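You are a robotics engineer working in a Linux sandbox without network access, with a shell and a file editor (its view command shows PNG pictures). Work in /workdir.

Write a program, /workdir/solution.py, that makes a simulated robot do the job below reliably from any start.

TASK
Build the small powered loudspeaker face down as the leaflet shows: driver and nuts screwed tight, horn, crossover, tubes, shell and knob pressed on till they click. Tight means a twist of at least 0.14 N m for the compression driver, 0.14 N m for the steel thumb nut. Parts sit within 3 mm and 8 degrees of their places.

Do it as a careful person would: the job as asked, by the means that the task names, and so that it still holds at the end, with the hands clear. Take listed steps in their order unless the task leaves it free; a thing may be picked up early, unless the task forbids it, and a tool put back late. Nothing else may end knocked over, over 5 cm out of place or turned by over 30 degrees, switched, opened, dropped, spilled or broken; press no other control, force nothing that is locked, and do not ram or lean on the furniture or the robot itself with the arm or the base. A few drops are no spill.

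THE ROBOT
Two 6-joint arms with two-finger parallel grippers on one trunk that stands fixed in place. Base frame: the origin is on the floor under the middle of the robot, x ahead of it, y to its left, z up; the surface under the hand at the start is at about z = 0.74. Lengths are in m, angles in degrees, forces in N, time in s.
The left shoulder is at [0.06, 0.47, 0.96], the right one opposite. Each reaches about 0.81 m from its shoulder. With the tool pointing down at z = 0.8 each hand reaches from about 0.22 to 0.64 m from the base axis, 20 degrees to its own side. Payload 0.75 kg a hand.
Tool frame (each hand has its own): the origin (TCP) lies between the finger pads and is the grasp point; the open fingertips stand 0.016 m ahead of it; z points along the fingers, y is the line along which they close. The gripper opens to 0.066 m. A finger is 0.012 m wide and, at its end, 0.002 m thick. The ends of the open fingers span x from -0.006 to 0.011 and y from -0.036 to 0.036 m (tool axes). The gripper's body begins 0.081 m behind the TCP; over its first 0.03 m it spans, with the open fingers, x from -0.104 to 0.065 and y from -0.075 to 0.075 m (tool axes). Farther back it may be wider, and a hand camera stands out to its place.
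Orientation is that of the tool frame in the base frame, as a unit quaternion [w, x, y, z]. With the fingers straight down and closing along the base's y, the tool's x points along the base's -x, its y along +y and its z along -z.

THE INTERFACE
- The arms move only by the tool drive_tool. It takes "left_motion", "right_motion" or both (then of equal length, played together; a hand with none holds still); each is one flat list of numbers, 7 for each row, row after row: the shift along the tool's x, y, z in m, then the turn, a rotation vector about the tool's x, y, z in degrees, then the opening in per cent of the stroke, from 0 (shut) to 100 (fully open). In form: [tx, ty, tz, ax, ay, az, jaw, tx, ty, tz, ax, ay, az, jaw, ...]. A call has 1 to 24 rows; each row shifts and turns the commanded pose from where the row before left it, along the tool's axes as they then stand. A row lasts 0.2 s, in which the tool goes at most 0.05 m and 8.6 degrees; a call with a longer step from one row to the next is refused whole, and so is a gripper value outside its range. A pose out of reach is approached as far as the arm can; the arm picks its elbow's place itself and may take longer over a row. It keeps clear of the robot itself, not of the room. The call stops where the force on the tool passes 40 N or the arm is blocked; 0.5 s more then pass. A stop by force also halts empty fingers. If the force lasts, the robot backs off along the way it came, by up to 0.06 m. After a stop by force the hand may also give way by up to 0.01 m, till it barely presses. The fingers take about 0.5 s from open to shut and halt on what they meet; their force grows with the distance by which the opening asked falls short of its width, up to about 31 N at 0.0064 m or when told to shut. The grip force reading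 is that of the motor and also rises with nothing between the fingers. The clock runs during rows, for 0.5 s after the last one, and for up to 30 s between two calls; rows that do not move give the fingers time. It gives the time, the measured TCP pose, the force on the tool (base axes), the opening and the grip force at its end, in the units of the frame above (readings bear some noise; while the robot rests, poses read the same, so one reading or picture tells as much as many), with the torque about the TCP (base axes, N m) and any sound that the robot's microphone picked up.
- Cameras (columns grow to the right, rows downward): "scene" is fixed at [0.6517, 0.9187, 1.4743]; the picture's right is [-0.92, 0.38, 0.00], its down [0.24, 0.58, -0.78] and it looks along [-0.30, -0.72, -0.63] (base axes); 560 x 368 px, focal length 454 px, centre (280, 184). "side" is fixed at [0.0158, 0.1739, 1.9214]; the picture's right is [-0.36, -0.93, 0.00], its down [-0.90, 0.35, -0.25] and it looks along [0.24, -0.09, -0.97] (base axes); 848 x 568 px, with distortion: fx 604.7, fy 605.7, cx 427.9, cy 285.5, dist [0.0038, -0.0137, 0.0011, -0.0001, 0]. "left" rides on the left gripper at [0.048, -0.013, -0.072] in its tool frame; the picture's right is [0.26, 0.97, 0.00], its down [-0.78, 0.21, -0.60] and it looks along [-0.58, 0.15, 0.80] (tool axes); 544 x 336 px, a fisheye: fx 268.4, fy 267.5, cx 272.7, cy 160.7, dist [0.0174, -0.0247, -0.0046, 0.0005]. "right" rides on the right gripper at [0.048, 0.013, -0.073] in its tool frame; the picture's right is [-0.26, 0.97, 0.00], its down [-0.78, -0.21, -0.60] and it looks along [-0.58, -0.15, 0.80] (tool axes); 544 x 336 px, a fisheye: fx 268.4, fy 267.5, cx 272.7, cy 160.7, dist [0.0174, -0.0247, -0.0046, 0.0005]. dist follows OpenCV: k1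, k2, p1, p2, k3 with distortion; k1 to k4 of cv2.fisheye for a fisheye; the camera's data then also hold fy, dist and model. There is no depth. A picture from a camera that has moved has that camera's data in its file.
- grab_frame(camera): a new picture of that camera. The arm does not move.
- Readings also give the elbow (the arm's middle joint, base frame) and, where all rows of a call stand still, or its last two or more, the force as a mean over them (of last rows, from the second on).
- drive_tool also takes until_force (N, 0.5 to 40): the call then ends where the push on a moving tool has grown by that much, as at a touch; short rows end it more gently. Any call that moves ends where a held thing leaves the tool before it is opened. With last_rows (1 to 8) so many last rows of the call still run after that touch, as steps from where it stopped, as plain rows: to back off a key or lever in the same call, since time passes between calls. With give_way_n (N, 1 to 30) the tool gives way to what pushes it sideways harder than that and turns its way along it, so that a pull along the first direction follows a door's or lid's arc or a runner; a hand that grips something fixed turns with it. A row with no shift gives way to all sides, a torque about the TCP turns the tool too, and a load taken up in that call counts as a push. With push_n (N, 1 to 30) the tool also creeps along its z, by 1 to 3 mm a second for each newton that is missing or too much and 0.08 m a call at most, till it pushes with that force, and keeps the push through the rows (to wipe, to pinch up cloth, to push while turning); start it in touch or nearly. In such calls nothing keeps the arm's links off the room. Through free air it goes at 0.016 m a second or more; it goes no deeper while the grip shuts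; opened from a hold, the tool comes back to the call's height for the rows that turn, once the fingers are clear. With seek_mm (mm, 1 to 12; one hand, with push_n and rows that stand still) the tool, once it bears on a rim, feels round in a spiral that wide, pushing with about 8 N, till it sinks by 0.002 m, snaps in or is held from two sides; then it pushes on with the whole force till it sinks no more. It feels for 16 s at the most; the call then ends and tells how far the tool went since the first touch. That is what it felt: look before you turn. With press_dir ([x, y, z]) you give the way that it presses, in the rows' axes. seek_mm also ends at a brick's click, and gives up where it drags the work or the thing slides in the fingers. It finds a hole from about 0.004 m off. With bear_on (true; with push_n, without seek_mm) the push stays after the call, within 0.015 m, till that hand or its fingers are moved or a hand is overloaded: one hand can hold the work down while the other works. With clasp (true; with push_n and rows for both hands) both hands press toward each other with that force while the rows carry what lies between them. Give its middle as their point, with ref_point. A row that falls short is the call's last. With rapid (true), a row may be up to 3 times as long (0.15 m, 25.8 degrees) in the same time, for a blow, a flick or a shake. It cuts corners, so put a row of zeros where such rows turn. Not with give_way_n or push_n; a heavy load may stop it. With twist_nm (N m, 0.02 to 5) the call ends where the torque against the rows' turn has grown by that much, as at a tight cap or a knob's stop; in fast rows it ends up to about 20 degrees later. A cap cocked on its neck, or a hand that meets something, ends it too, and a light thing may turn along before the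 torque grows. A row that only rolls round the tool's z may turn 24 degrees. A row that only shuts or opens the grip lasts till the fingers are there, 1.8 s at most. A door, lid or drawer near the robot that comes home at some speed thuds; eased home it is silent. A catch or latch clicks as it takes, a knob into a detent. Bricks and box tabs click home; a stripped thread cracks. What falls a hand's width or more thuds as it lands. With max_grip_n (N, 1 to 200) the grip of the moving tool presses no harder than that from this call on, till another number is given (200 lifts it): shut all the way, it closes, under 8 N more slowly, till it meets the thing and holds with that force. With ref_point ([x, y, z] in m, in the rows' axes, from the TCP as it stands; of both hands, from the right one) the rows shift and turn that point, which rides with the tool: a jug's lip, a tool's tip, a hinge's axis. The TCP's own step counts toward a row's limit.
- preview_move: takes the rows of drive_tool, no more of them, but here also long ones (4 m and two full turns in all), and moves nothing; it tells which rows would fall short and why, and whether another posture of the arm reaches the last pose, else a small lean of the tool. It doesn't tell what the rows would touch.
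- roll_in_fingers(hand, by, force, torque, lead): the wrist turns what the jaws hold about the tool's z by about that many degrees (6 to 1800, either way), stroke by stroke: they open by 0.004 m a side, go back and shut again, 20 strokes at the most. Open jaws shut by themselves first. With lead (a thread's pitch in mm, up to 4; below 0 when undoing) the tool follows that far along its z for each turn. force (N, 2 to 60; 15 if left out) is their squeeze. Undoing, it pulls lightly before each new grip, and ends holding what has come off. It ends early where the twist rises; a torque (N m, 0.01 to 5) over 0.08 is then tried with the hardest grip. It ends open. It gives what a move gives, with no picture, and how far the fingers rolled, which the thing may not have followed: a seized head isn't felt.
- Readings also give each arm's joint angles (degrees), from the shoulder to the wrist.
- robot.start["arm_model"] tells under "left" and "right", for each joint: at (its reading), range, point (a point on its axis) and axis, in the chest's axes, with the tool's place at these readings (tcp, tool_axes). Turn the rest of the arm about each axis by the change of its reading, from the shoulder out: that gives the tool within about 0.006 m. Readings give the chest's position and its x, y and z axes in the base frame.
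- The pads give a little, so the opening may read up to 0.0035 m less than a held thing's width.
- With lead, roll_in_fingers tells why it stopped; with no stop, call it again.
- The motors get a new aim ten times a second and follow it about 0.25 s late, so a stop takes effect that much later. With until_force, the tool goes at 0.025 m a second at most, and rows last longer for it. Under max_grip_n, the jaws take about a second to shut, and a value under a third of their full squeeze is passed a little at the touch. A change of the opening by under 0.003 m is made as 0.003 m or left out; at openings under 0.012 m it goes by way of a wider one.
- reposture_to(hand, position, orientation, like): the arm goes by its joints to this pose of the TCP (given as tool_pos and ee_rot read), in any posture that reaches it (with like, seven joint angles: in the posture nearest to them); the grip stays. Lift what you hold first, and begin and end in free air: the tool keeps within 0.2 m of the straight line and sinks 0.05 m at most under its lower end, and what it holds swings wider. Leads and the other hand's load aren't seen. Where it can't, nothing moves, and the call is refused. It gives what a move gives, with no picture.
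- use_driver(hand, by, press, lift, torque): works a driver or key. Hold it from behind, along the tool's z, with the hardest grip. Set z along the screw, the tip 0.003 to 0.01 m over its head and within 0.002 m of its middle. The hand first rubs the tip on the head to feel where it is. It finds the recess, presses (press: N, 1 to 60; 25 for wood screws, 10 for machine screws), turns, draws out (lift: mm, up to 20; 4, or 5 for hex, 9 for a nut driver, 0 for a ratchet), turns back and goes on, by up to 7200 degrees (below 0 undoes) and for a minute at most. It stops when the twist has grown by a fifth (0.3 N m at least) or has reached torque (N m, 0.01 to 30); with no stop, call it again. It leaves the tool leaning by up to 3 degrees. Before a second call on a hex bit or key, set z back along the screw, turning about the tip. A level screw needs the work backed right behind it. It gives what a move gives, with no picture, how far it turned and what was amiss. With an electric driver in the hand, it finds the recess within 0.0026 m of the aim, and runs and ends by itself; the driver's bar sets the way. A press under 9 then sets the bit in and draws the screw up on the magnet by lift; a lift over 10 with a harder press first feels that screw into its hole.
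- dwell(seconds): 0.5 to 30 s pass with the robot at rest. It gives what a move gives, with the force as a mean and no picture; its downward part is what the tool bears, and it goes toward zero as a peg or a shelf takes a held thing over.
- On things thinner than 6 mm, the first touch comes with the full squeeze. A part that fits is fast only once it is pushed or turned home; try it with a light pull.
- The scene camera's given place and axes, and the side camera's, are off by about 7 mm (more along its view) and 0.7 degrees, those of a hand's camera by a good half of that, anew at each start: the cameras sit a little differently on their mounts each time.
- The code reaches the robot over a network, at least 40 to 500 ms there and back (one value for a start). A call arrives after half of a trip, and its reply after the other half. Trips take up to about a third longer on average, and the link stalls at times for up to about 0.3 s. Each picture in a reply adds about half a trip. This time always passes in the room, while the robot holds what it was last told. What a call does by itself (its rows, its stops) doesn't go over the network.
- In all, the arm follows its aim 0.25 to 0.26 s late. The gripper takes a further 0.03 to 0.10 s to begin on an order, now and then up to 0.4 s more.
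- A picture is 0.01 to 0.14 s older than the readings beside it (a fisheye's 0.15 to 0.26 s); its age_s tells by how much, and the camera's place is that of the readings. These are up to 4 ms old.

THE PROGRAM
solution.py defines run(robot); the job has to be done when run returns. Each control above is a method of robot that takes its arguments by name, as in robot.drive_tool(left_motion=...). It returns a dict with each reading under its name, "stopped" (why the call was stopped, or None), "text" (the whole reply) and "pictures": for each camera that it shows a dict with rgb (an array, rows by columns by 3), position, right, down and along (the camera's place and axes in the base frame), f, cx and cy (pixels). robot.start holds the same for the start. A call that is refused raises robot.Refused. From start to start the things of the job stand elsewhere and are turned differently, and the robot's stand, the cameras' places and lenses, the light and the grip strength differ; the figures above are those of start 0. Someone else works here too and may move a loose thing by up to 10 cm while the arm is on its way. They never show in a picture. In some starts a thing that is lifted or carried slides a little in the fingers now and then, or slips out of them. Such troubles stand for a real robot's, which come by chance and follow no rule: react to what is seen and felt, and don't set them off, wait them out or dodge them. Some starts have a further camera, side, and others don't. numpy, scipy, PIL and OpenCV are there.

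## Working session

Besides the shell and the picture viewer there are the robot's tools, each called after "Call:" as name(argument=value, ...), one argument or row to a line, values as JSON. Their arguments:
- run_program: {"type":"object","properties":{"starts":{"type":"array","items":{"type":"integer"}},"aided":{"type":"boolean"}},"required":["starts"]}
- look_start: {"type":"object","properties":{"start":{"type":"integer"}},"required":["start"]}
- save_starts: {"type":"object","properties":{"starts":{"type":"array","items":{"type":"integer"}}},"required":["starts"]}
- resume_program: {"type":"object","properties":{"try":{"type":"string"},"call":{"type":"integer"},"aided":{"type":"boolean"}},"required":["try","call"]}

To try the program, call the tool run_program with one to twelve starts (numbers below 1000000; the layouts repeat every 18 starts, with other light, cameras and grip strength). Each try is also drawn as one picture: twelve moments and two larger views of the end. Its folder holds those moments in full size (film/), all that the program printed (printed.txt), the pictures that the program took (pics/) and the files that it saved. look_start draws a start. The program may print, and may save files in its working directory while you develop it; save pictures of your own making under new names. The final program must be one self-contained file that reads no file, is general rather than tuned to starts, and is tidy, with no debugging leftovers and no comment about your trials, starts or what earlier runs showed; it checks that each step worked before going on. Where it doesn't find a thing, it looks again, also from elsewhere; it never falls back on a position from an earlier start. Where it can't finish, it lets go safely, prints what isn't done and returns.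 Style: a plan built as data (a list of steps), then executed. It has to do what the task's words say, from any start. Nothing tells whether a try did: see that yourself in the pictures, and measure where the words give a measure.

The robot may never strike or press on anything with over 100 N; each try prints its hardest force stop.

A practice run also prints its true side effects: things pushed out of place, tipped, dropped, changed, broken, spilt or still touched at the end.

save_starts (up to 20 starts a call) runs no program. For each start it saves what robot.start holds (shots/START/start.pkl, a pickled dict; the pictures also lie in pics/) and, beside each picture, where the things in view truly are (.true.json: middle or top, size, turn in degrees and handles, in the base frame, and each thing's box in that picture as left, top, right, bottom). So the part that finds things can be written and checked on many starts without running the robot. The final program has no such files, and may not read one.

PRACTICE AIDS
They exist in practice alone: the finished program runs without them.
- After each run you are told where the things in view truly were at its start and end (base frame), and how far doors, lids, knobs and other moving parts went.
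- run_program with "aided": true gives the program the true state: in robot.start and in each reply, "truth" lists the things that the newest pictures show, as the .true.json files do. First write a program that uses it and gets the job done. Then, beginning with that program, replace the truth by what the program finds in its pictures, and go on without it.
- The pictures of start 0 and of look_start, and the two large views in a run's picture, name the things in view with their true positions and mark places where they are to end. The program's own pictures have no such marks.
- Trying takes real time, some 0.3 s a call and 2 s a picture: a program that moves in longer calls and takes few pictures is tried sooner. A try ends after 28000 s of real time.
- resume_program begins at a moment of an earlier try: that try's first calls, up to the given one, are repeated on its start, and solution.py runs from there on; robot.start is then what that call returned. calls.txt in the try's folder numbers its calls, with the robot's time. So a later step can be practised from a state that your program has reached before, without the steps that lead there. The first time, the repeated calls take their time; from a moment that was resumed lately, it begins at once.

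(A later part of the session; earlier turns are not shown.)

```bash
cd /workdir; wc -l src/*.py dev/*.py; cat solution.py
```

```text
    89 src/a_geometry.py
   147 src/b_shapes.py
    82 src/c_parts.py
   245 src/d_vision.py
    93 src/e_kinematics.py
    72 src/f_belief.py
   183 src/g_arm.py
    84 src/h_eyes.py
    74 src/i_room.py
   298 src/j_planner.py
    38 src/k_plan.py
   261 src/l_worker.py
    13 dev/e1.py
    29 dev/e2.py
    12 dev/e3.py
    12 dev/e4.py
    20 dev/e5.py
    10 dev/e6.py
    17 dev/e7.py
   131 dev/harness.py
    18 dev/k1.py
    13 dev/lay.py
    13 dev/lg.py
    92 dev/lib.py
    15 dev/m1.py
    10 dev/m2.py
    35 dev/m3.py
    34 dev/m4.py
    34 dev/m5.py
    35 dev/m6.py
    11 dev/m7.py
    62 dev/models.py
    14 dev/mont.py
    13 dev/p1.py
     8 dev/p2.py
    16 dev/p3.py
    29 dev/p4.py
    16 dev/plot.py
    24 dev/r1.py
    34 dev/r2.py
    19 dev/refit.py
     7 dev/s1.py
    13 dev/t1.py
    70 dev/x1.py
    64 dev/xlib.py
    12 dev/zoom.py
  2621 total
import os; os.environ["OMP_NUM_THREADS"]=os.environ["OPENBLAS_NUM_THREADS"]="1"
import sys; sys.path.insert(0,'/workdir/dev')
from harness import *
import traceback
def run(robot):
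    try:
        w=restore(robot,'/workdir/runs/015_start4/cp176.pkl'); sh=w.part('shell'); L,R=w.arms
        def down(arm,p,apart=None):
            T,c=w.planner.poke(arm,apply(sh.pose(),np.array(p)*MM),apart); log('poke',fmt(T),c); G=inverse(sh.pose())@T
            arm.aim_jaws(0); w.fly(arm,lifted(T,.03)); w.look(arm); w.go(arm,lifted(sh.pose()@G,.008),stride=.01); w.go(arm,lifted(sh.pose()@G,-.002),stride=.004)
        down(L,(-70,20,93))
        for f in (8,5,4,4,4,4,4,3,3):
            r=L.bear_down(f); log('pushed',L.pushing,fmt(L.pose()))
            if 'heard' in r['text']: break
            if r['stopped']: break
        L.ease(); w.go(L,lifted(L.pose(),.04)); w.look(L)
        if 'heard' not in r['text']:
            down(L,(-115,0,93)); down(R,(115,0,93),apply(L.pose(),hand_cloud(L,0)))
            for f in (5,3,3,3,3,3,3,3,3):
                for a in (L,R):
                    r=a.bear_down(f); log('pushed',a.pushing,fmt(a.pose()))
                    if 'heard' in r['text']: break
                if 'heard' in r['text']: break
            for a in (L,R): a.ease(); w.go(a,lifted(a.pose(),.04)); w.look(a)
    except Exception:
        log(traceback.format_exc()[-400:]); print(traceback.format_exc()[-100:])
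```

```bash
cd /workdir; cat src/a_geometry.py src/b_shapes.py src/c_parts.py
```

```text
import itertools
from dataclasses import dataclass
from functools import cached_property

import cv2
import numpy as np
from scipy.optimize import linear_sum_assignment
from scipy.spatial import KDTree
from scipy.spatial.transform import Rotation

MM = 0.001
UP = np.array([0.0, 0.0, 1.0])


# ---------------------------------------------------------------- geometry

def turn(vector):
    """Rotation matrix of a rotation vector in radians."""
    return cv2.Rodrigues(np.asarray(vector, float))[0]


def rotvec(matrix):
    return Rotation.from_matrix(matrix).as_rotvec()


def about(axis, degrees):
    return turn(np.eye(3)["xyz".index(axis)] * np.radians(degrees))


def pose(position=(0, 0, 0), rotation=np.eye(3)):
    result = np.eye(4)
    result[:3, :3], result[:3, 3] = rotation, position
    return result


def flat_pose(x, y, z, yaw=0.0):
    return pose((x, y, z), about("z", yaw))


def inverse(a):
    return pose(-a[:3, :3].T @ a[:3, 3], a[:3, :3].T)


def apply(a, points):
    return np.asarray(points) @ a[:3, :3].T + a[:3, 3]


def apply_all(places, points):
    return points @ places[:, :3, :3].transpose(0, 2, 1) + places[:, None, :3, 3]


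def lifted(a, height):
    return pose((0, 0, height)) @ a


def backed(tool, distance):
    return tool @ pose((0, 0, -distance))


def nudge(step):
    """Pose of a shift and a rotation vector."""
    return pose(step[:3], turn(step[3:6]))


def step_of(a):
    return np.r_[a[:3, 3], rotvec(a[:3, :3])]


def yaw_of(a):
    return np.degrees(np.arctan2(a[1, 0] - a[0, 1], a[0, 0] + a[1, 1]))


def wrap(degrees, period=360.0):
    return (degrees + period / 2) % period - period / 2


def unit(v):
    v = np.asarray(v, float)
    return v / np.maximum(np.linalg.norm(v, axis=-1, keepdims=True), 1e-12)


def norm(v):
    return float(np.linalg.norm(v))


def angle_between(a, b):
    return float(np.degrees(np.arccos(np.clip(unit(a) @ unit(b), -1, 1))))


# ---------------------------------------------------------------- shapes

# Rough colours. None stands for bare metal, which may look like anything.
COLOURS = {
    "table": (150, 195, 155), "wood": (185, 145, 85), "black": (38, 38, 38), "white": (205, 205, 200),
    "grey": (85, 85, 90), "green": (45, 130, 70), "yellow": (215, 175, 45), "red": (185, 45, 40),
    "blue": (45, 85, 165), "orange": (215, 115, 45), "copper": (110, 70, 30), "finger": (28, 30, 26),
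    "shell": (58, 58, 62), "bore": (40, 45, 42), "brass": None, "steel": None, "plate": None, "unknown": None,
}
MATERIALS = list(COLOURS)
PALETTE = np.array([COLOURS[m] or (np.nan,) * 3 for m in MATERIALS], float)
BOX_FACES = ((0, 1, 2, 3), (4, 5, 6, 7), (0, 1, 5, 4), (1, 2, 6, 5), (2, 3, 7, 6), (3, 0, 4, 7))
BOX_EDGES = [(i, (i + 1) % 4) for i in range(4)] + [(4 + i, 4 + (i + 1) % 4) for i in range(4)] + [
    (i, i + 4) for i in range(4)]


class Shape:
    """A rigid thing made of six-sided blocks and upright cones, given in mm and kept in m."""

    def __init__(self):
        self.blocks, self.faces, self.cones, self.lines, self.rings = [], [], [], [], []
        self.corners = np.zeros((0, 3))
        self.sampled, self.skins = {}, {}

    def hull(self, material, corners, edges=BOX_EDGES):
        corners = np.array(corners, float) * MM
        planes = []
        for face in BOX_FACES:
            a, b, c, d = corners[list(face)]
            self.faces.append((a, b, c, d))
            normal = unit(np.cross(c - a, d - b))
            normal *= np.sign(normal @ (a - corners.mean(0)))
            planes.append(np.r_[normal, (corners @ normal).max()])
        self.blocks.append((np.array(planes), MATERIALS.index(material)))
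        self.lines += [(corners[i], corners[j]) for i, j in edges]
        self.corners = np.vstack([self.corners, corners])
        return self

    def box(self, material, x, y, length, width, bottom, top, taper=None, edges=BOX_EDGES):
        levels = ((length, width, bottom), (*(taper or (length, width)), top))
        return self.hull(material, [(x + i * a / 2, y + j * b / 2, z) for a, b, z in levels
                                    for i, j in ((-1, -1), (1, -1), (1, 1), (-1, 1))], edges)

    def cone(self, material, x, y, radius, bottom, top, top_radius=None):
        top_radius = radius if top_radius is None else top_radius
        self.cones.append(np.r_[np.array([x, y, radius, top_radius, bottom, top]) * MM, MATERIALS.index(material)])
        for r, z in ((radius, bottom), (top_radius, top)):
            self.rings.append(np.array([x, y, z, r]) * MM)
            rim = [(x + r * np.cos(a), y + r * np.sin(a), z) for a in np.arange(8) * np.pi / 4]
            self.corners = np.vstack([self.corners, np.array(rim) * MM])
        return self

    def spot(self, material, x, y, radius, z):
        """A round mark or hole in a level face."""
        self.cone(material, x, y, radius, z - 0.05, z + 0.05)
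        del self.rings[-2]
        return self

    def skin(self, spacing):
        """Points all over the surface."""
        def shares(length):
            return np.linspace(0, 1, int(length / spacing) + 2)[:, None]

        if spacing not in self.skins:
            parts = []
            for a, b, c, d in self.faces:
                u, v = shares(max(norm(b - a), norm(c - d))), shares(max(norm(d - a), norm(c - b)))[:, None]
                parts.append(((1 - v) * (a + u * (b - a)) + v * (d + u * (c - d))).reshape(-1, 3))
            for x, y, r0, r1, z0, z1, _ in self.cones:
                profile = np.array([(0, z0), (r0, z0), (r1, z1), (0, z1)])
                for r, z in np.vstack([a + shares(norm(b - a)) * (b - a) for a, b in zip(profile, profile[1:])]):
                    angles = 2 * np.pi * shares(2 * np.pi * r)
                    parts.append(np.c_[x + r * np.cos(angles), y + r * np.sin(angles), z + 0 * angles])
            self.skins[spacing] = np.vstack(parts)
        return self.skins[spacing]

    def outline(self, eye, spacing):
        """Points on all edges and on the cones' contours as seen from eye, with the edges' directions."""
        key = round(np.log(spacing) * 4)
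        spacing = np.exp(key / 4)
        if key not in self.sampled:
            parts = [along_line(a, b, spacing) for a, b in self.lines]
            for x, y, z, r in self.rings:
                count = max(8, int(2 * np.pi * r / spacing))
                a = np.arange(count) * 2 * np.pi / count
                parts.append(np.c_[x + r * np.cos(a), y + r * np.sin(a), z + 0 * a, -np.sin(a), np.cos(a), 0 * a])
            self.sampled[key] = np.vstack(parts)
        parts = [self.sampled[key]]
        for x, y, r0, r1, z0, z1, _ in self.cones:
            away = np.hypot(eye[0] - x, eye[1] - y)
            at_eye = r0 + (r1 - r0) * (eye[2] - z0) / (z1 - z0)
            if z1 - z0 > 1.5 * MM and abs(at_eye) < away:
                for side in (-1, 1):
                    a = np.arctan2(eye[1] - y, eye[0] - x) + side * np.arccos(at_eye / away)
                    ends = [np.array([x + r * np.cos(a), y + r * np.sin(a), z]) for r, z in ((r0, z0), (r1, z1))]
                    parts.append(along_line(*ends, spacing))
        both = np.vstack(parts)
        return both[:, :3], both[:, 3:]

    def cast(self, eye, rays):
        """Distance, material and face number of the first hit of each unit ray from eye."""
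        count = len(rays)
        depth, material, face = np.full(count, np.inf), np.zeros(count, int), np.zeros(count, int)
        low, high = self.corners.min(0) - 5 * MM, self.corners.max(0) + 5 * MM
        rays = np.where(np.abs(rays) < 1e-9, 1e-9, rays)
        t0, t1 = (low - eye) / rays, (high - eye) / rays
        chosen = np.flatnonzero(np.maximum(np.minimum(t0, t1).max(1), 0) < np.maximum(t0, t1).min(1))
        if not len(chosen):
            return depth, material, face
        d = rays[chosen]
        hits, kinds, faces = [], [], []
        for planes, kind in self.blocks:
            slope = planes[:, :3] @ d.T
            with np.errstate(divide="ignore", invalid="ignore"):
                t = (planes[:, 3] - planes[:, :3] @ eye)[:, None] / slope
            entering = np.where(slope < 0, t, -np.inf)
            enter, leave = entering.max(0), np.where(slope >= 0, t, np.inf).min(0)
            hits.append(np.where((enter < leave) & (enter > 0), enter, np.inf))
            kinds.append(kind)
            faces.append(np.rint(planes[:, :3] @ (7, 31, 101)).astype(int)[entering.argmax(0)])
        for x, y, r0, r1, z0, z1, kind in self.cones:
            flare = (r1 - r0) / (z1 - z0)
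            ox, oy, at_eye = eye[0] - x, eye[1] - y, r0 + flare * (eye[2] - z0)
            a = d[:, 0] ** 2 + d[:, 1] ** 2 - (flare * d[:, 2]) ** 2
            b = ox * d[:, 0] + oy * d[:, 1] - at_eye * flare * d[:, 2]
            with np.errstate(divide="ignore", invalid="ignore"):
                wall = (-b - np.sqrt(b * b - a * (ox * ox + oy * oy - at_eye ** 2))) / a
            height = eye[2] + wall * d[:, 2]
            wall = np.where((height >= z0) & (height <= z1) & (wall > 0), wall, np.inf)
            z, r = (z1, r1) if eye[2] > z1 else (z0, r0)
            cap = (z - eye[2]) / d[:, 2]
            cap = np.where((cap > 0) & (np.hypot(ox + cap * d[:, 0], oy + cap * d[:, 1]) <= r), cap, np.inf)
            hits.append(np.minimum(wall, cap))
            kinds.append(int(kind))
            faces.append(np.where(cap < wall, 101, 500))
        first, columns = np.argmin(hits, 0), np.arange(len(d))
        depth[chosen] = np.array(hits)[first, columns]
        material[chosen], face[chosen] = np.array(kinds)[first], np.array(faces)[first, columns]
        return depth, material, face


def along_line(a, b, spacing):
    count = max(1, int(round(norm(b - a) / spacing)))
    share = (np.arange(count)[:, None] + 0.5) / count
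    return np.c_[a + share * (b - a), np.tile(unit(b - a), (count, 1))]


# ---------------------------------------------------------------- parts

SIDES = (-1, 1)


def rail(back, foot, crest, length, top):
    """A ridge on the baffle along y; its upright face is at x = back."""
    return np.array([(back + i * width, j * length / 2, z) for width, z in ((foot, 20), (crest, top))
                     for i, j in ((0, -1), (1, -1), (1, 1), (0, 1))])


def baffle_shape():
    shape = Shape().box("black", 0, 0, 290, 190, 0, 6.5).box("wood", 0, 0, 290, 190, 6.5, 20)
    shape.spot("black", -68, 0, 52, 20).box("black", 88, 0, 45.8, 65.8, 20, 20.1, edges=BOX_EDGES[4:8])
    for quarter in range(4):
        rim, seat = ((rail(134.6, 4.7, 0.8, 140, 27.9), rail(34.4, -3.6, -2, 60, 26.8)),
                     (rail(84.6, 4.7, 0.8, 240, 27.9), rail(44.4, -3.6, -2, 44, 26.8)))[quarter % 2]
        spin = about("z", 90 * quarter).T
        shape.hull("wood", rim @ spin).hull("black", seat @ spin + (88, 0, 0))
    for k in SIDES:
        shape.cone("steel", -68 + k * 50, k * 50, 1.9, 20, 38).cone("white", -68 + k * 50, -k * 50, 1.9, 20, 32)
        shape.cone("white", 24, k * 47, 5, 20, 25.2).cone("white", 24, k * 47, 1.7, 25.2, 33.5)
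        shape.cone("black", 100, k * 64, 10.2, 20, 26.6)
    return shape


def woofer_shape():
    shape = Shape().box("plate", 0, 0, 120, 120, 0, 4.2).cone("black", 0, 0, 50.9, 4.2, 32, 20)
    shape.cone("brass", 0, 0, 25, 32, 35.8).cone("black", 0, 0, 27, 35.8, 51.8).cone("brass", 0, 0, 25, 51.8, 55.8)
    strut = np.array([(r + d, y, z) for r, z in ((55.2, 4.2), (24.2, 35.6)) for d, y in ((-3, -6), (0, -6), (0, 6), (-3, 6))])
    for quarter in range(4):
        shape.hull("plate", strut @ about("z", 90 * quarter).T, [(1, 5), (2, 6), (1, 2)])
        shape.spot("steel", *(about("z", 90 * quarter) @ (50, 50, 0))[:2], 3.2, 4.2)
    return shape


def amplifier_shape():
    shape = Shape().box("plate", 0, 0, 176, 120, 11, 15).box("blue", -18, 0, 44, 80, 15, 33)
    shape.box("black", 0, 0, 110, 80, 0, 11, edges=())
    shape.cone("steel", 36.3, 26.3, 3, 15, 25.7).spot("steel", 36.3, 26.3, 5.9, 15).spot("black", 36.5, -28, 12.4, 15)
    for k in SIDES:
        shape.spot("steel", k * 77, 0, 3.2, 15)
    return shape


def horn_shape():
    shape = Shape().box("grey", 0, 0, 60, 80, 0, 3).box("grey", 0, 0, 52, 72, 3, 21.8, (22, 22))
    shape.cone("black", 0, 0, 15, 21.8, 36).cone("brass", 0, 0, 12.4, 36, 43.3)
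    return shape.cone("brass", 0, 0, 12.4, 43.3, 44.9, 8.9).spot("black", 0, 0, 8.8, 45)


def crossover_shape():
    shape = Shape().box("green", 0, 0, 30, 110, 0, 1.7).cone("copper", 0, 0, 11.6, 1.7, 19)
    shape.cone("green", 0, 0, 13.1, 19, 20)
    for k in SIDES:
        shape.box("yellow", 0, k * 27.2, 21.6, 10.8, 1.7, 13.4).spot("steel", 0, k * 47, 2.3, 1.7)
    return shape


def shell_shape():
    shape = Shape().box("orange", 171.5, 0, 9, 104, 51, 68)
    for k in SIDES:
        shape.box("shell", k * 105, 0, 80, 190, 88.5, 93).box("shell", 0, k * 72.5, 130, 45, 88.5, 93)
        shape.box("shell", 0, k * 92.5, 290, 5, 0, 88.5).box("shell", k * 142.5, 0, 5, 180, 0, 88.5)
        shape.cone("steel", k * 77, 0, 1.7, 93, 110).box("orange", 156, k * 46.5, 22, 11, 51, 68)
    return shape


SHAPES = {
    "baffle": baffle_shape(), "woofer": woofer_shape(), "amplifier": amplifier_shape(), "horn": horn_shape(),
    "crossover": crossover_shape(), "shell": shell_shape(),
    "driver": Shape().cone("steel", 0, 0, 24.4, 0, 11.6).cone("black", 0, 0, 26, 11.6, 22.8).cone(
        "steel", 0, 0, 24.7, 22.8, 28),
    "nut": Shape().cone("steel", 0, 0, 7.5, 0, 12).cone("steel", 0, 0, 10.5, 12, 22).spot("bore", 0, 0, 2.6, 22),
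    "knob": Shape().cone("yellow", 0, 0, 11, 0, 17),
    "tube": Shape().cone("red", 0, 0, 13.3, 0, 55).spot("black", 0, 0, 10.9, 0).spot("black", 0, 0, 10.7, 55),
}
FINGER_TIP = [(-19.6, 5, -35), (18.5, 5, -35), (18.5, 24.1, -35), (-19.6, 24.1, -35),
              (-1.6, 0.1, 16), (8.5, 0.1, 16), (8.5, 1.7, 16), (-1.6, 1.7, 16)]
FINGER_ROOT = [(-32, 8, -66), (30, 8, -66), (30, 40, -66), (-32, 40, -66), *FINGER_TIP[:4]]
FINGER = Shape().hull("finger", FINGER_TIP, BOX_EDGES[4:]).hull("finger", FINGER_ROOT, [])
MIRROR = np.diag([1.0, -1.0, 1.0, 1.0])
```

```bash
cd /workdir; cat src/d_vision.py src/e_kinematics.py src/f_belief.py
```

```text
# ---------------------------------------------------------------- pictures

class Picture:
    """One picture with its lens and the camera pose that came with it."""

    def __init__(self, data):
        self.rgb = np.asarray(data["rgb"], np.float32)
        self.smooth = cv2.GaussianBlur(self.rgb, (0, 0), 0.6)
        self.height, self.width = self.rgb.shape[:2]
        self.focal = np.array([data["f"], data.get("fy", data["f"])])
        self.centre = np.array([data["cx"], data["cy"]]) - 0.5
        self.fisheye = data.get("model") == "fisheye"
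        self.dist = np.r_[data.get("dist", np.zeros(5))]
        u, _, vt = np.linalg.svd(np.c_[data["right"], data["down"], data["along"]])
        self.read = pose(data["position"], u @ vt)
        self.pose = self.read
        self.usable = np.ones((self.height, self.width), np.uint8)
        if self.fisheye:
            rows, columns = np.indices(self.usable.shape)
            self.usable[np.hypot(columns - self.centre[0], rows - self.centre[1]) > 0.5 * self.width - 4] = 0
        self.usable[:2] = self.usable[-2:] = self.usable[:, :2] = self.usable[:, -2:] = 0

    def bend(self, r):
        """Distorted radius of the angle (fisheye) or tangent (other lenses) r."""
        k, s = self.dist, r * r
        return r * (1 + s * (k[0] + s * (k[1] + (s * (k[2] + s * k[3]) if self.fisheye else 0))))

    def project(self, points):
        """Pixels of points in the camera frame; far outside the picture for those behind it."""
        side = np.maximum(np.hypot(points[..., 0], points[..., 1]), 1e-9)
        angle = np.arctan2(side, points[..., 2])
        limit = 1.3 if self.fisheye else 0.9
        radius = self.bend(np.minimum(angle, limit) if self.fisheye else np.tan(np.minimum(angle, limit)))
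        radius = radius + np.maximum(angle - limit, 0)
        return points[..., :2] * (radius / side)[..., None] * self.focal + self.centre

    def rays(self, pixels):
        flat = (np.asarray(pixels, float) - self.centre) / self.focal
        radius = np.maximum(np.linalg.norm(flat, axis=-1), 1e-9)
        r = np.minimum(radius, 1.3)
        for _ in range(5):
            r = np.minimum(r * radius / self.bend(r), 1.3)
        angle = r if self.fisheye else np.arctan(r)
        return np.concatenate([flat * (np.sin(angle) / radius)[..., None], np.cos(angle)[..., None]], -1)

    def sample(self, image, pixels, how=cv2.INTER_LINEAR):
        grid = np.asarray(pixels, np.float32)
        if grid.size == 0:
            return np.zeros(grid.shape[:-1] + image.shape[2:], image.dtype)
        flat = grid.reshape(-1, 2)
        flat = np.pad(flat, ((0, -len(flat) % 512), (0, 0))).reshape(-1, 512, 2)
        values = cv2.remap(image, flat, None, how, borderMode=cv2.BORDER_CONSTANT)
        return values.reshape(-1, *image.shape[2:])[:grid.size // 2].reshape(grid.shape[:-1] + image.shape[2:])

    def sees(self, pixels):
        return self.sample(self.usable, pixels, cv2.INTER_NEAREST) > 0


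def cast_all(bodies, rays):
    """First hits of camera rays on bodies, which are pairs of a shape and its pose in the camera frame."""
    depth, material, face = np.full(len(rays), np.inf), np.zeros(len(rays), int), np.zeros(len(rays), int)
    for shape, place in bodies:
        t, m, f = shape.cast(inverse(place)[:3, 3], rays @ place[:3, :3])
        nearer = t < depth
        depth[nearer], material[nearer], face[nearer] = t[nearer], m[nearer], f[nearer]
    return depth, material, face


class Edges:
    """The edges of one body that a picture should show, and the picture's edges found across them."""

    def __init__(self, picture, shape, place, others=(), spacing=3.0, backdrop="table"):
        self.picture, self.place = picture, place
        eye = inverse(place)[:3, 3]
        near = np.linalg.norm(np.clip(eye, shape.corners.min(0), shape.corners.max(0)) - eye)
        points, directions = shape.outline(eye, spacing * max(near, 0.07) / picture.focal[0])
        seen = apply(place, points)
        pixels = picture.project(seen)
        tangent = picture.project(seen + 1e-4 * directions @ place[:3, :3].T) - pixels
        distance = np.linalg.norm(seen, axis=1)
        keep = picture.sees(pixels) & (np.linalg.norm(tangent, axis=1) > 0.3e-4 * picture.focal[0] / distance)
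        points, seen, pixels, distance = points[keep], seen[keep], pixels[keep], distance[keep]
        normal = unit(tangent[keep]) @ np.array([[0.0, 1.0], [-1.0, 0.0]])
        rays = np.vstack([unit(seen), picture.rays(pixels - 0.7 * normal), picture.rays(pixels + 0.7 * normal)])
        depth, material, face = (a.reshape(3, -1) for a in cast_all([(shape, place), *others], rays))
        material = np.where(np.isfinite(depth), material, MATERIALS.index(backdrop))
        alike = material[1] == material[2]
        with np.errstate(invalid="ignore"):
            gap = np.abs(depth[1] - depth[2]) > 4 * MM
        keep = (depth[0] > distance - 0.6 * MM) & (~alike | (face[1] != face[2]))
        keep &= np.isfinite(depth[1:]).any(0) & (depth[1:].min(0) > distance - 6 * MM)
        self.points, self.seen, self.pixels, self.normal = points[keep], seen[keep], pixels[keep], normal[keep]
        self.material, self.distance = material[1:, keep], distance[keep]
        change = PALETTE[self.material[1]] - PALETTE[self.material[0]]
        self.signed = np.linalg.norm(np.nan_to_num(change), axis=1) > 50
        self.change = unit(np.nan_to_num(change))
        self.weight = np.where(self.signed, 1.0, np.where(alike[keep], np.where(gap[keep], 0.3, 0.2), 0.7))
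        slopes = [(picture.project(self.seen + 1e-5 * axis) - self.pixels) / 1e-5 for axis in np.eye(3)]
        by_shift = np.stack([(s * self.normal).sum(1) for s in slopes], 1) @ place[:3, :3]
        self.jacobian = np.c_[by_shift, np.cross(self.points, by_shift)]

    def __len__(self):
        return len(self.points)

    def rate(self, slope, level):
        """How much a colour slope across each edge looks like that edge, from 0 to 1."""
        size = np.linalg.norm(slope, axis=-1)
        along = np.maximum(np.einsum("n...c,nc->n...", slope, self.change), 0)
        signed = self.signed.reshape((-1,) + (1,) * (size.ndim - 1))
        strength = np.where(signed, along * along / np.maximum(size, 1e-6), size) / (2.5 + 0.03 * level)
        return strength ** 2 / (1 + strength ** 2), size

    def search(self, reach):
        """Finds the likeliest edges within reach pixels along each normal."""
        steps = np.arange(-reach - 2, reach + 3.0)
        line = self.pixels[:, None] + steps[None, :, None] * self.normal[:, None]
        tangent = (self.normal @ np.array([[0.0, -1.0], [1.0, 0.0]]))[:, None]
        profile = sum(self.picture.sample(self.picture.smooth, line + k * tangent) for k in (-1, 0, 1)) / 3
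        usable = self.picture.sees(line)
        score, size = self.rate((profile[:, 2:] - profile[:, :-2]) / 2, profile[:, 1:-1].mean(-1))
        before, here, after = size[:, :-2], size[:, 1:-1], size[:, 2:]
        peak = (here >= before) & (here > after) & usable[:, :-4] & usable[:, 4:]
        fine = steps[2:-2] + np.where(peak, 0.5 * (before - after) / np.minimum(before - 2 * here + after, -1e-6), 0)
        score = np.where(peak, score[:, 1:-1], 0)
        best = np.argsort(-score, axis=1)[:, :4]
        self.offsets, self.scores = np.take_along_axis(fine, best, 1), np.take_along_axis(score, best, 1)
        return self

    def match(self, moved, blur):
        """Offsets still to go and their weights, when the edges have moved so far along their normals."""
        miss = self.offsets - moved[:, None]
        share = self.scores * np.exp(-0.5 * (miss / blur) ** 2)
        total = share.sum(1)
        return (share * miss).sum(1) / np.maximum(total, 1e-9), self.weight * total / (total + 0.15)

    def support(self, blur=1.0):
        """Share of the expected edges that the picture shows."""
        if not len(self):
            return 0.0
        found = (self.scores * np.exp(-0.5 * (self.offsets / blur) ** 2)).max(1)
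        return float(found @ self.weight / self.weight.sum())


class Fit:
    """Fits values with a normal prior to pictures.

    scene_of(values) lists views; a view is (picture, bodies to fit, other bodies, backdrop).
    """

    def __init__(self, scene_of, cov, spacing=4.0):
        self.scene_of, self.root, self.spacing = scene_of, np.linalg.cholesky(cov), spacing
        self.x = np.zeros(len(cov))
        base = [inverse(p) for p in self.places(self.x)]
        self.trust = np.ones(len(base))
        self.chain = np.array([[small_step(b @ p) for b, p in zip(base, self.places(1e-3 * axis))]
                               for axis in np.eye(len(cov))]) / 1e-3

    def places(self, x):
        return [place for view in self.scene_of(self.root @ x) for _, place in view[1]]

    def expected(self, spacing):
        return [Edges(picture, *body, [*bodies[:i], *bodies[i + 1:], *others], spacing, backdrop)
                for picture, bodies, others, backdrop in self.scene_of(self.root @ self.x)
                for i, body in enumerate(bodies)]

    def slopes(self, edges):
        return [e.jacobian @ self.chain[:, i].T for i, e in enumerate(edges)]

    def shift(self, edges, shifts):
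        """Starts afresh from the likeliest values that move each body's edges by its shift in pixels."""
        information, pull = np.eye(len(self.x)), np.zeros(len(self.x))
        for e, slope, shift in zip(edges, self.slopes(edges), shifts):
            information += slope.T @ slope / max(len(e), 1)
            pull += slope.T @ (e.normal @ shift) / max(len(e), 1)
        self.x = np.linalg.solve(information, pull)

    def settle(self):
        """Refines the values, first by a coarse search if they are vague; false if too little is in view."""
        edges = self.expected(2 * self.spacing)
        slope = np.vstack(self.slopes(edges))
        if sum(e.weight.sum() for e in edges) < 3:
            return False
        doubt = np.sqrt(np.square(slope).sum(1).mean())
        if doubt > 3:
            results = []
            for shift, _ in best_shifts([e for e in edges if len(e)], int(min(3.5 * doubt, 45)), 2 + (doubt > 6), 2):
                self.shift(edges, [shift] * len(edges))
                results.append((self.refine((int(min(doubt + 3, 12)), 5, 3)).support(), self.x, self.edges))
            _, self.x, self.edges = max(results, key=lambda result: result[0])
        else:
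            self.refine((7, 3) if doubt > 1.2 else (4,))
        self.trust[:] = [np.clip(5 * e.support() - 0.75, 0, 1) for e in self.edges]
        self.refine((2,))
        return True

    def support(self):
        return sum(e.support() * e.weight.sum() for e in self.edges) / max(self.weight(), 1e-6)

    def weight(self):
        return sum(e.weight.sum() for e in self.edges)

    def refine(self, reaches):
        for reach in reaches:
            self.edges = [e.search(reach) for e in self.expected(self.spacing * (1.5 if reach > 5 else 1))]
            slopes, step = self.slopes(self.edges), np.zeros(len(self.x))
            for blur in np.geomspace(max(0.6 * reach, 0.8), max(0.2 * reach, 0.6), 8):
                information, pull = np.eye(len(step)), -(self.x + step)
                for e, slope, trust in zip(self.edges, slopes, self.trust):
                    miss, weight = e.match(slope @ step, blur)
                    weight = trust * weight / (1.5 * max(blur, 1.0)) ** 2 / (1 + e.weight.sum() / 120)
                    information += slope.T @ (slope * weight[:, None])
                    pull += slope.T @ (weight * miss)
                step += np.linalg.solve(information, pull)
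            self.x = self.x + step
        for e, slope in zip(self.edges, slopes):
            e.offsets = e.offsets - (slope @ step)[:, None]
        self.values, self.cov = self.root @ self.x, self.root @ np.linalg.inv(information) @ self.root.T
        return self


def small_step(a):
    return np.r_[a[:3, 3], (a[2, 1] - a[1, 2]) / 2, (a[0, 2] - a[2, 0]) / 2, (a[1, 0] - a[0, 1]) / 2]


def best_shifts(edges, reach, stride=2, count=3):
    """Shifts in pixels, best first, that lay the expected edges on those of the picture, with their scores."""
    picture = edges[0].picture
    blurred = cv2.GaussianBlur(picture.rgb, (0, 0), 0.6 * stride)
    gradient = [cv2.Sobel(blurred, cv2.CV_32F, *order, ksize=1) * 0.5 * picture.usable[..., None]
                for order in ((1, 0), (0, 1))]
    steps = np.arange(-(reach // stride), reach // stride + 1) * stride
    shifts = np.stack(np.meshgrid(steps, steps), -1)
    total = np.zeros(shifts.shape[:2])
    for e in edges:
        where = e.pixels[:, None, None] + shifts
        slope = sum(picture.sample(g, where) * e.normal[:, k, None, None, None].astype(np.float32)
                    for k, g in enumerate(gradient))
        score, _ = e.rate(0.7 * slope, picture.sample(blurred.mean(-1), where))
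        total += np.tensordot(e.weight, score, 1)
    total /= max(sum(e.weight.sum() for e in edges), 1e-6)
    peaks = np.argwhere(total >= cv2.dilate(total, np.ones((3, 3))))
    peaks = sorted(peaks, key=lambda p: -total[p[0], p[1]])[:count]
    return [(shifts[r, c].astype(float), float(total[r, c])) for r, c in peaks]


# ---------------------------------------------------------------- kinematics

DOWN = np.diag([-1.0, 1.0, -1.0])
TURNING = (0, 1, 3, 4, 5, 6)
REACH = 0.597


class Kinematics:
    """Six joints: base, shoulder, elbow, forearm roll, wrist and tool roll, in radians, alike for both arms."""

    def __init__(self, model, chest):
        points, at = np.array(model["point"]), np.radians(model["at"])
        self.shoulder = points[1] + chest
        self.signs = np.array([1, 1, 1, 1, 1, 1.0])
        self.signs[[0, 3, 5]] = np.sign(model["axis"][0][2])
        upper = points[3] - points[1]
        self.upper, self.fore = norm(upper), norm(points[5] - points[3])
        self.hand = norm(model["tcp"] - points[5])
        self.crook = np.arcsin(upper @ about("z", np.degrees(at[0] * self.signs[0]))[:, 0] / self.upper) - at[1]
        self.limits = np.sort(np.radians(model["range"])[list(TURNING)] * self.signs[:, None], 1)

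    def chain(self, q):
        """The tool's pose, and a point and the axis of each joint."""
        links = ((0, 0, 0), self.upper * np.array([np.sin(self.crook), 0, np.cos(self.crook)]), (0, 0, self.fore),
                 (0, 0, 0), (0, 0, self.hand), (0, 0, 0))
        rotation, position, points, axes = np.eye(3), self.shoulder, [], []
        for angle, axis, link in zip(q, np.eye(3)[[2, 1, 1, 2, 1, 2]], links):
            points.append(position)
            axes.append(rotation @ axis)
            rotation = rotation @ turn(axis * angle)
            position = position + rotation @ link
        return pose(position, rotation), np.array(points), np.array(axes)

    def forward(self, q):
        return self.chain(q)[0]

    def weight(self, q, load=0.0):
        """Torque of gravity on each joint, with a load in kg at the TCP."""
        tool, points, axes = self.chain(q)
        masses = np.array([0.8, 0.75, 0.8, load])
        centres = np.array([(points[1] + points[2]) / 2, (points[2] + points[4]) / 2,
                            0.55 * points[4] + 0.45 * tool[:3, 3], tool[:3, 3]])
        borne = masses * (np.arange(6)[:, None] <= (1, 2, 4, 5))
        arms = borne @ centres - borne.sum(1)[:, None] * points
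        return 9.81 * (axes[:, 1] * arms[:, 0] - axes[:, 0] * arms[:, 1])

    def wrist(self, tool):
        """From the shoulder to the wrist."""
        return tool[..., :3, 3] - self.hand * tool[..., :3, 2] - self.shoulder

    def stretch(self, tool):
        return np.linalg.norm(self.wrist(tool), axis=-1)

    def within(self, tool):
        """The pose, drawn level toward the shoulder as far as it is out of reach."""
        x, y, z = self.wrist(tool)
        spare = min(np.sqrt(REACH ** 2 - z * z) / np.hypot(x, y) - 1, 0)
        return pose((spare * x, spare * y, 0)) @ tool

    def solve(self, tool):
        """Joint angles with the elbow up and the forearm rolled least; a far pose gives a straight arm."""
        x, y, z = np.moveaxis(self.wrist(tool), -1, 0)
        base = np.arctan2(y, x)
        cosine = (x * x + y * y + z * z - self.upper ** 2 - self.fore ** 2) / (2 * self.upper * self.fore)
        bend = np.arccos(np.clip(cosine, -1, 1))
        lean = np.arctan2(np.hypot(x, y), z) - np.arctan2(self.fore * np.sin(bend), self.upper + self.fore * np.cos(bend))
        across = np.stack([-np.sin(base), np.cos(base), 0 * base], -1)
        along = np.stack([np.cos(base) * np.sin(lean + bend), np.sin(base) * np.sin(lean + bend), np.cos(lean + bend)], -1)
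        rest = np.stack([np.cross(across, along), across, along], -2) @ tool[..., :3, :3]
        side = np.where(rest[..., 0, 2] >= 0, 1.0, -1.0)
        return np.stack([base, lean - self.crook, bend + self.crook,
                         np.arctan2(side * rest[..., 1, 2], side * rest[..., 0, 2]),
                         side * np.arccos(np.clip(rest[..., 2, 2], -1, 1)),
                         np.arctan2(side * rest[..., 2, 1], -side * rest[..., 2, 0])], -1)

    def strain(self, tool):
        """How awkward tool poses are; infinite where they are out of reach or near a limit or a singular posture."""
        q, stretch = self.solve(tool), self.stretch(tool)
        margin = np.degrees(np.minimum(q - self.limits[:, 0], self.limits[:, 1] - q).min(-1))
        twist, bend = np.degrees(np.abs(q[..., 3])), np.degrees(q[..., 4])
        lean = np.degrees(np.arccos(np.clip(-tool[..., 2, 2], -1, 1)))
        cost = (np.maximum(stretch - 0.55, 0) / 0.025) ** 2 + (lean / 30) ** 2 + (twist / 45) ** 2
        cost = cost + (np.maximum(30 - bend, 0) / 15) ** 2 + (np.maximum(20 - margin, 0) / 12) ** 2
        wrist = self.wrist(tool)
        ahead = (wrist[..., 0] > 0.03) & (np.hypot(wrist[..., 0], wrist[..., 1]) > 0.13)
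        return np.where(ahead & (stretch < REACH) & (margin > 7) & (twist < 80) & (bend > 10), cost, np.inf)


def tool_of(reply, hand):
    w, x, y, z = reply[hand + "_ee_rot"]
    return pose(reply[hand + "_tool_pos"], Rotation.from_quat([x, y, z, w]).as_matrix())


# ---------------------------------------------------------------- belief

TABLE = 0.74


def spread_of(shift, degrees):
    return np.r_[np.broadcast_to(shift, 3) * MM, np.radians(np.broadcast_to(degrees, 3))]


class Belief:
    """One normal distribution over the errors of both arms and of the poses of all things."""

    def __init__(self):
        self.mean, self.cov = np.zeros(0), np.zeros((0, 0))

    def add(self, spread):
        slot = np.arange(len(spread)) + len(self.mean)
        self.mean, self.cov = np.pad(self.mean, (0, len(slot))), np.pad(self.cov, (0, len(slot)))
        self.loosen(slot, spread)
        return slot

    def loosen(self, slot, spread, keep=1.0):
        self.mean[slot] *= keep
        self.cov[slot] *= keep
        self.cov[:, slot] *= keep
        self.cov[slot, slot] += np.square(spread) + 1e-12

    def revise(self, slot, step, cov):
        """Takes over a better estimate of some values, and what follows from it for the others."""
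        before = self.cov[np.ix_(slot, slot)]
        gain = np.linalg.solve(before, self.cov[slot]).T
        self.mean = self.mean + gain @ step
        self.cov = self.cov + gain @ (cov - before) @ gain.T
        self.cov = (self.cov + self.cov.T) / 2 + 1e-14 * np.eye(len(self.mean))


class Thing:
    """A part that rests on the table or rides on a hand or on another part."""

    def __init__(self, belief, kind, place, spread):
        self.belief, self.kind = belief, kind
        self.slot = belief.add(spread)
        self.put(None, place, spread)

    @property
    def shape(self):
        return SHAPES[self.kind]

    def put(self, parent, anchor, spread, pivot=None):
        """Starts a new estimate of its pose in the parent's frame; it may be off by turns about the pivot."""
        self.parent, self.anchor, self.pivot = parent, anchor, anchor[:3, 3] if pivot is None else np.array(pivot)
        self.belief.loosen(self.slot, spread, keep=0.0)

    def local(self, values=None):
        step = (self.belief.mean if values is None else values)[self.slot]
        rotation = turn(step[3:])
        return pose(step[:3] + self.pivot - rotation @ self.pivot, rotation) @ self.anchor

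    def pose(self, values=None):
        return self.parent.pose(values) @ self.local(values) if self.parent else self.local(values)

    def slots(self):
        return [*self.slot, *(self.parent.slots() if self.parent else ())]

    def root(self):
        return self.parent.root() if isinstance(self.parent, Thing) else self

    def loosen(self, shift, degrees):
        self.belief.loosen(self.slot, spread_of(shift, degrees))

    def may_slide(self, shift, degrees):
        self.loosen((shift, shift, 0), (0, 0, degrees))
```

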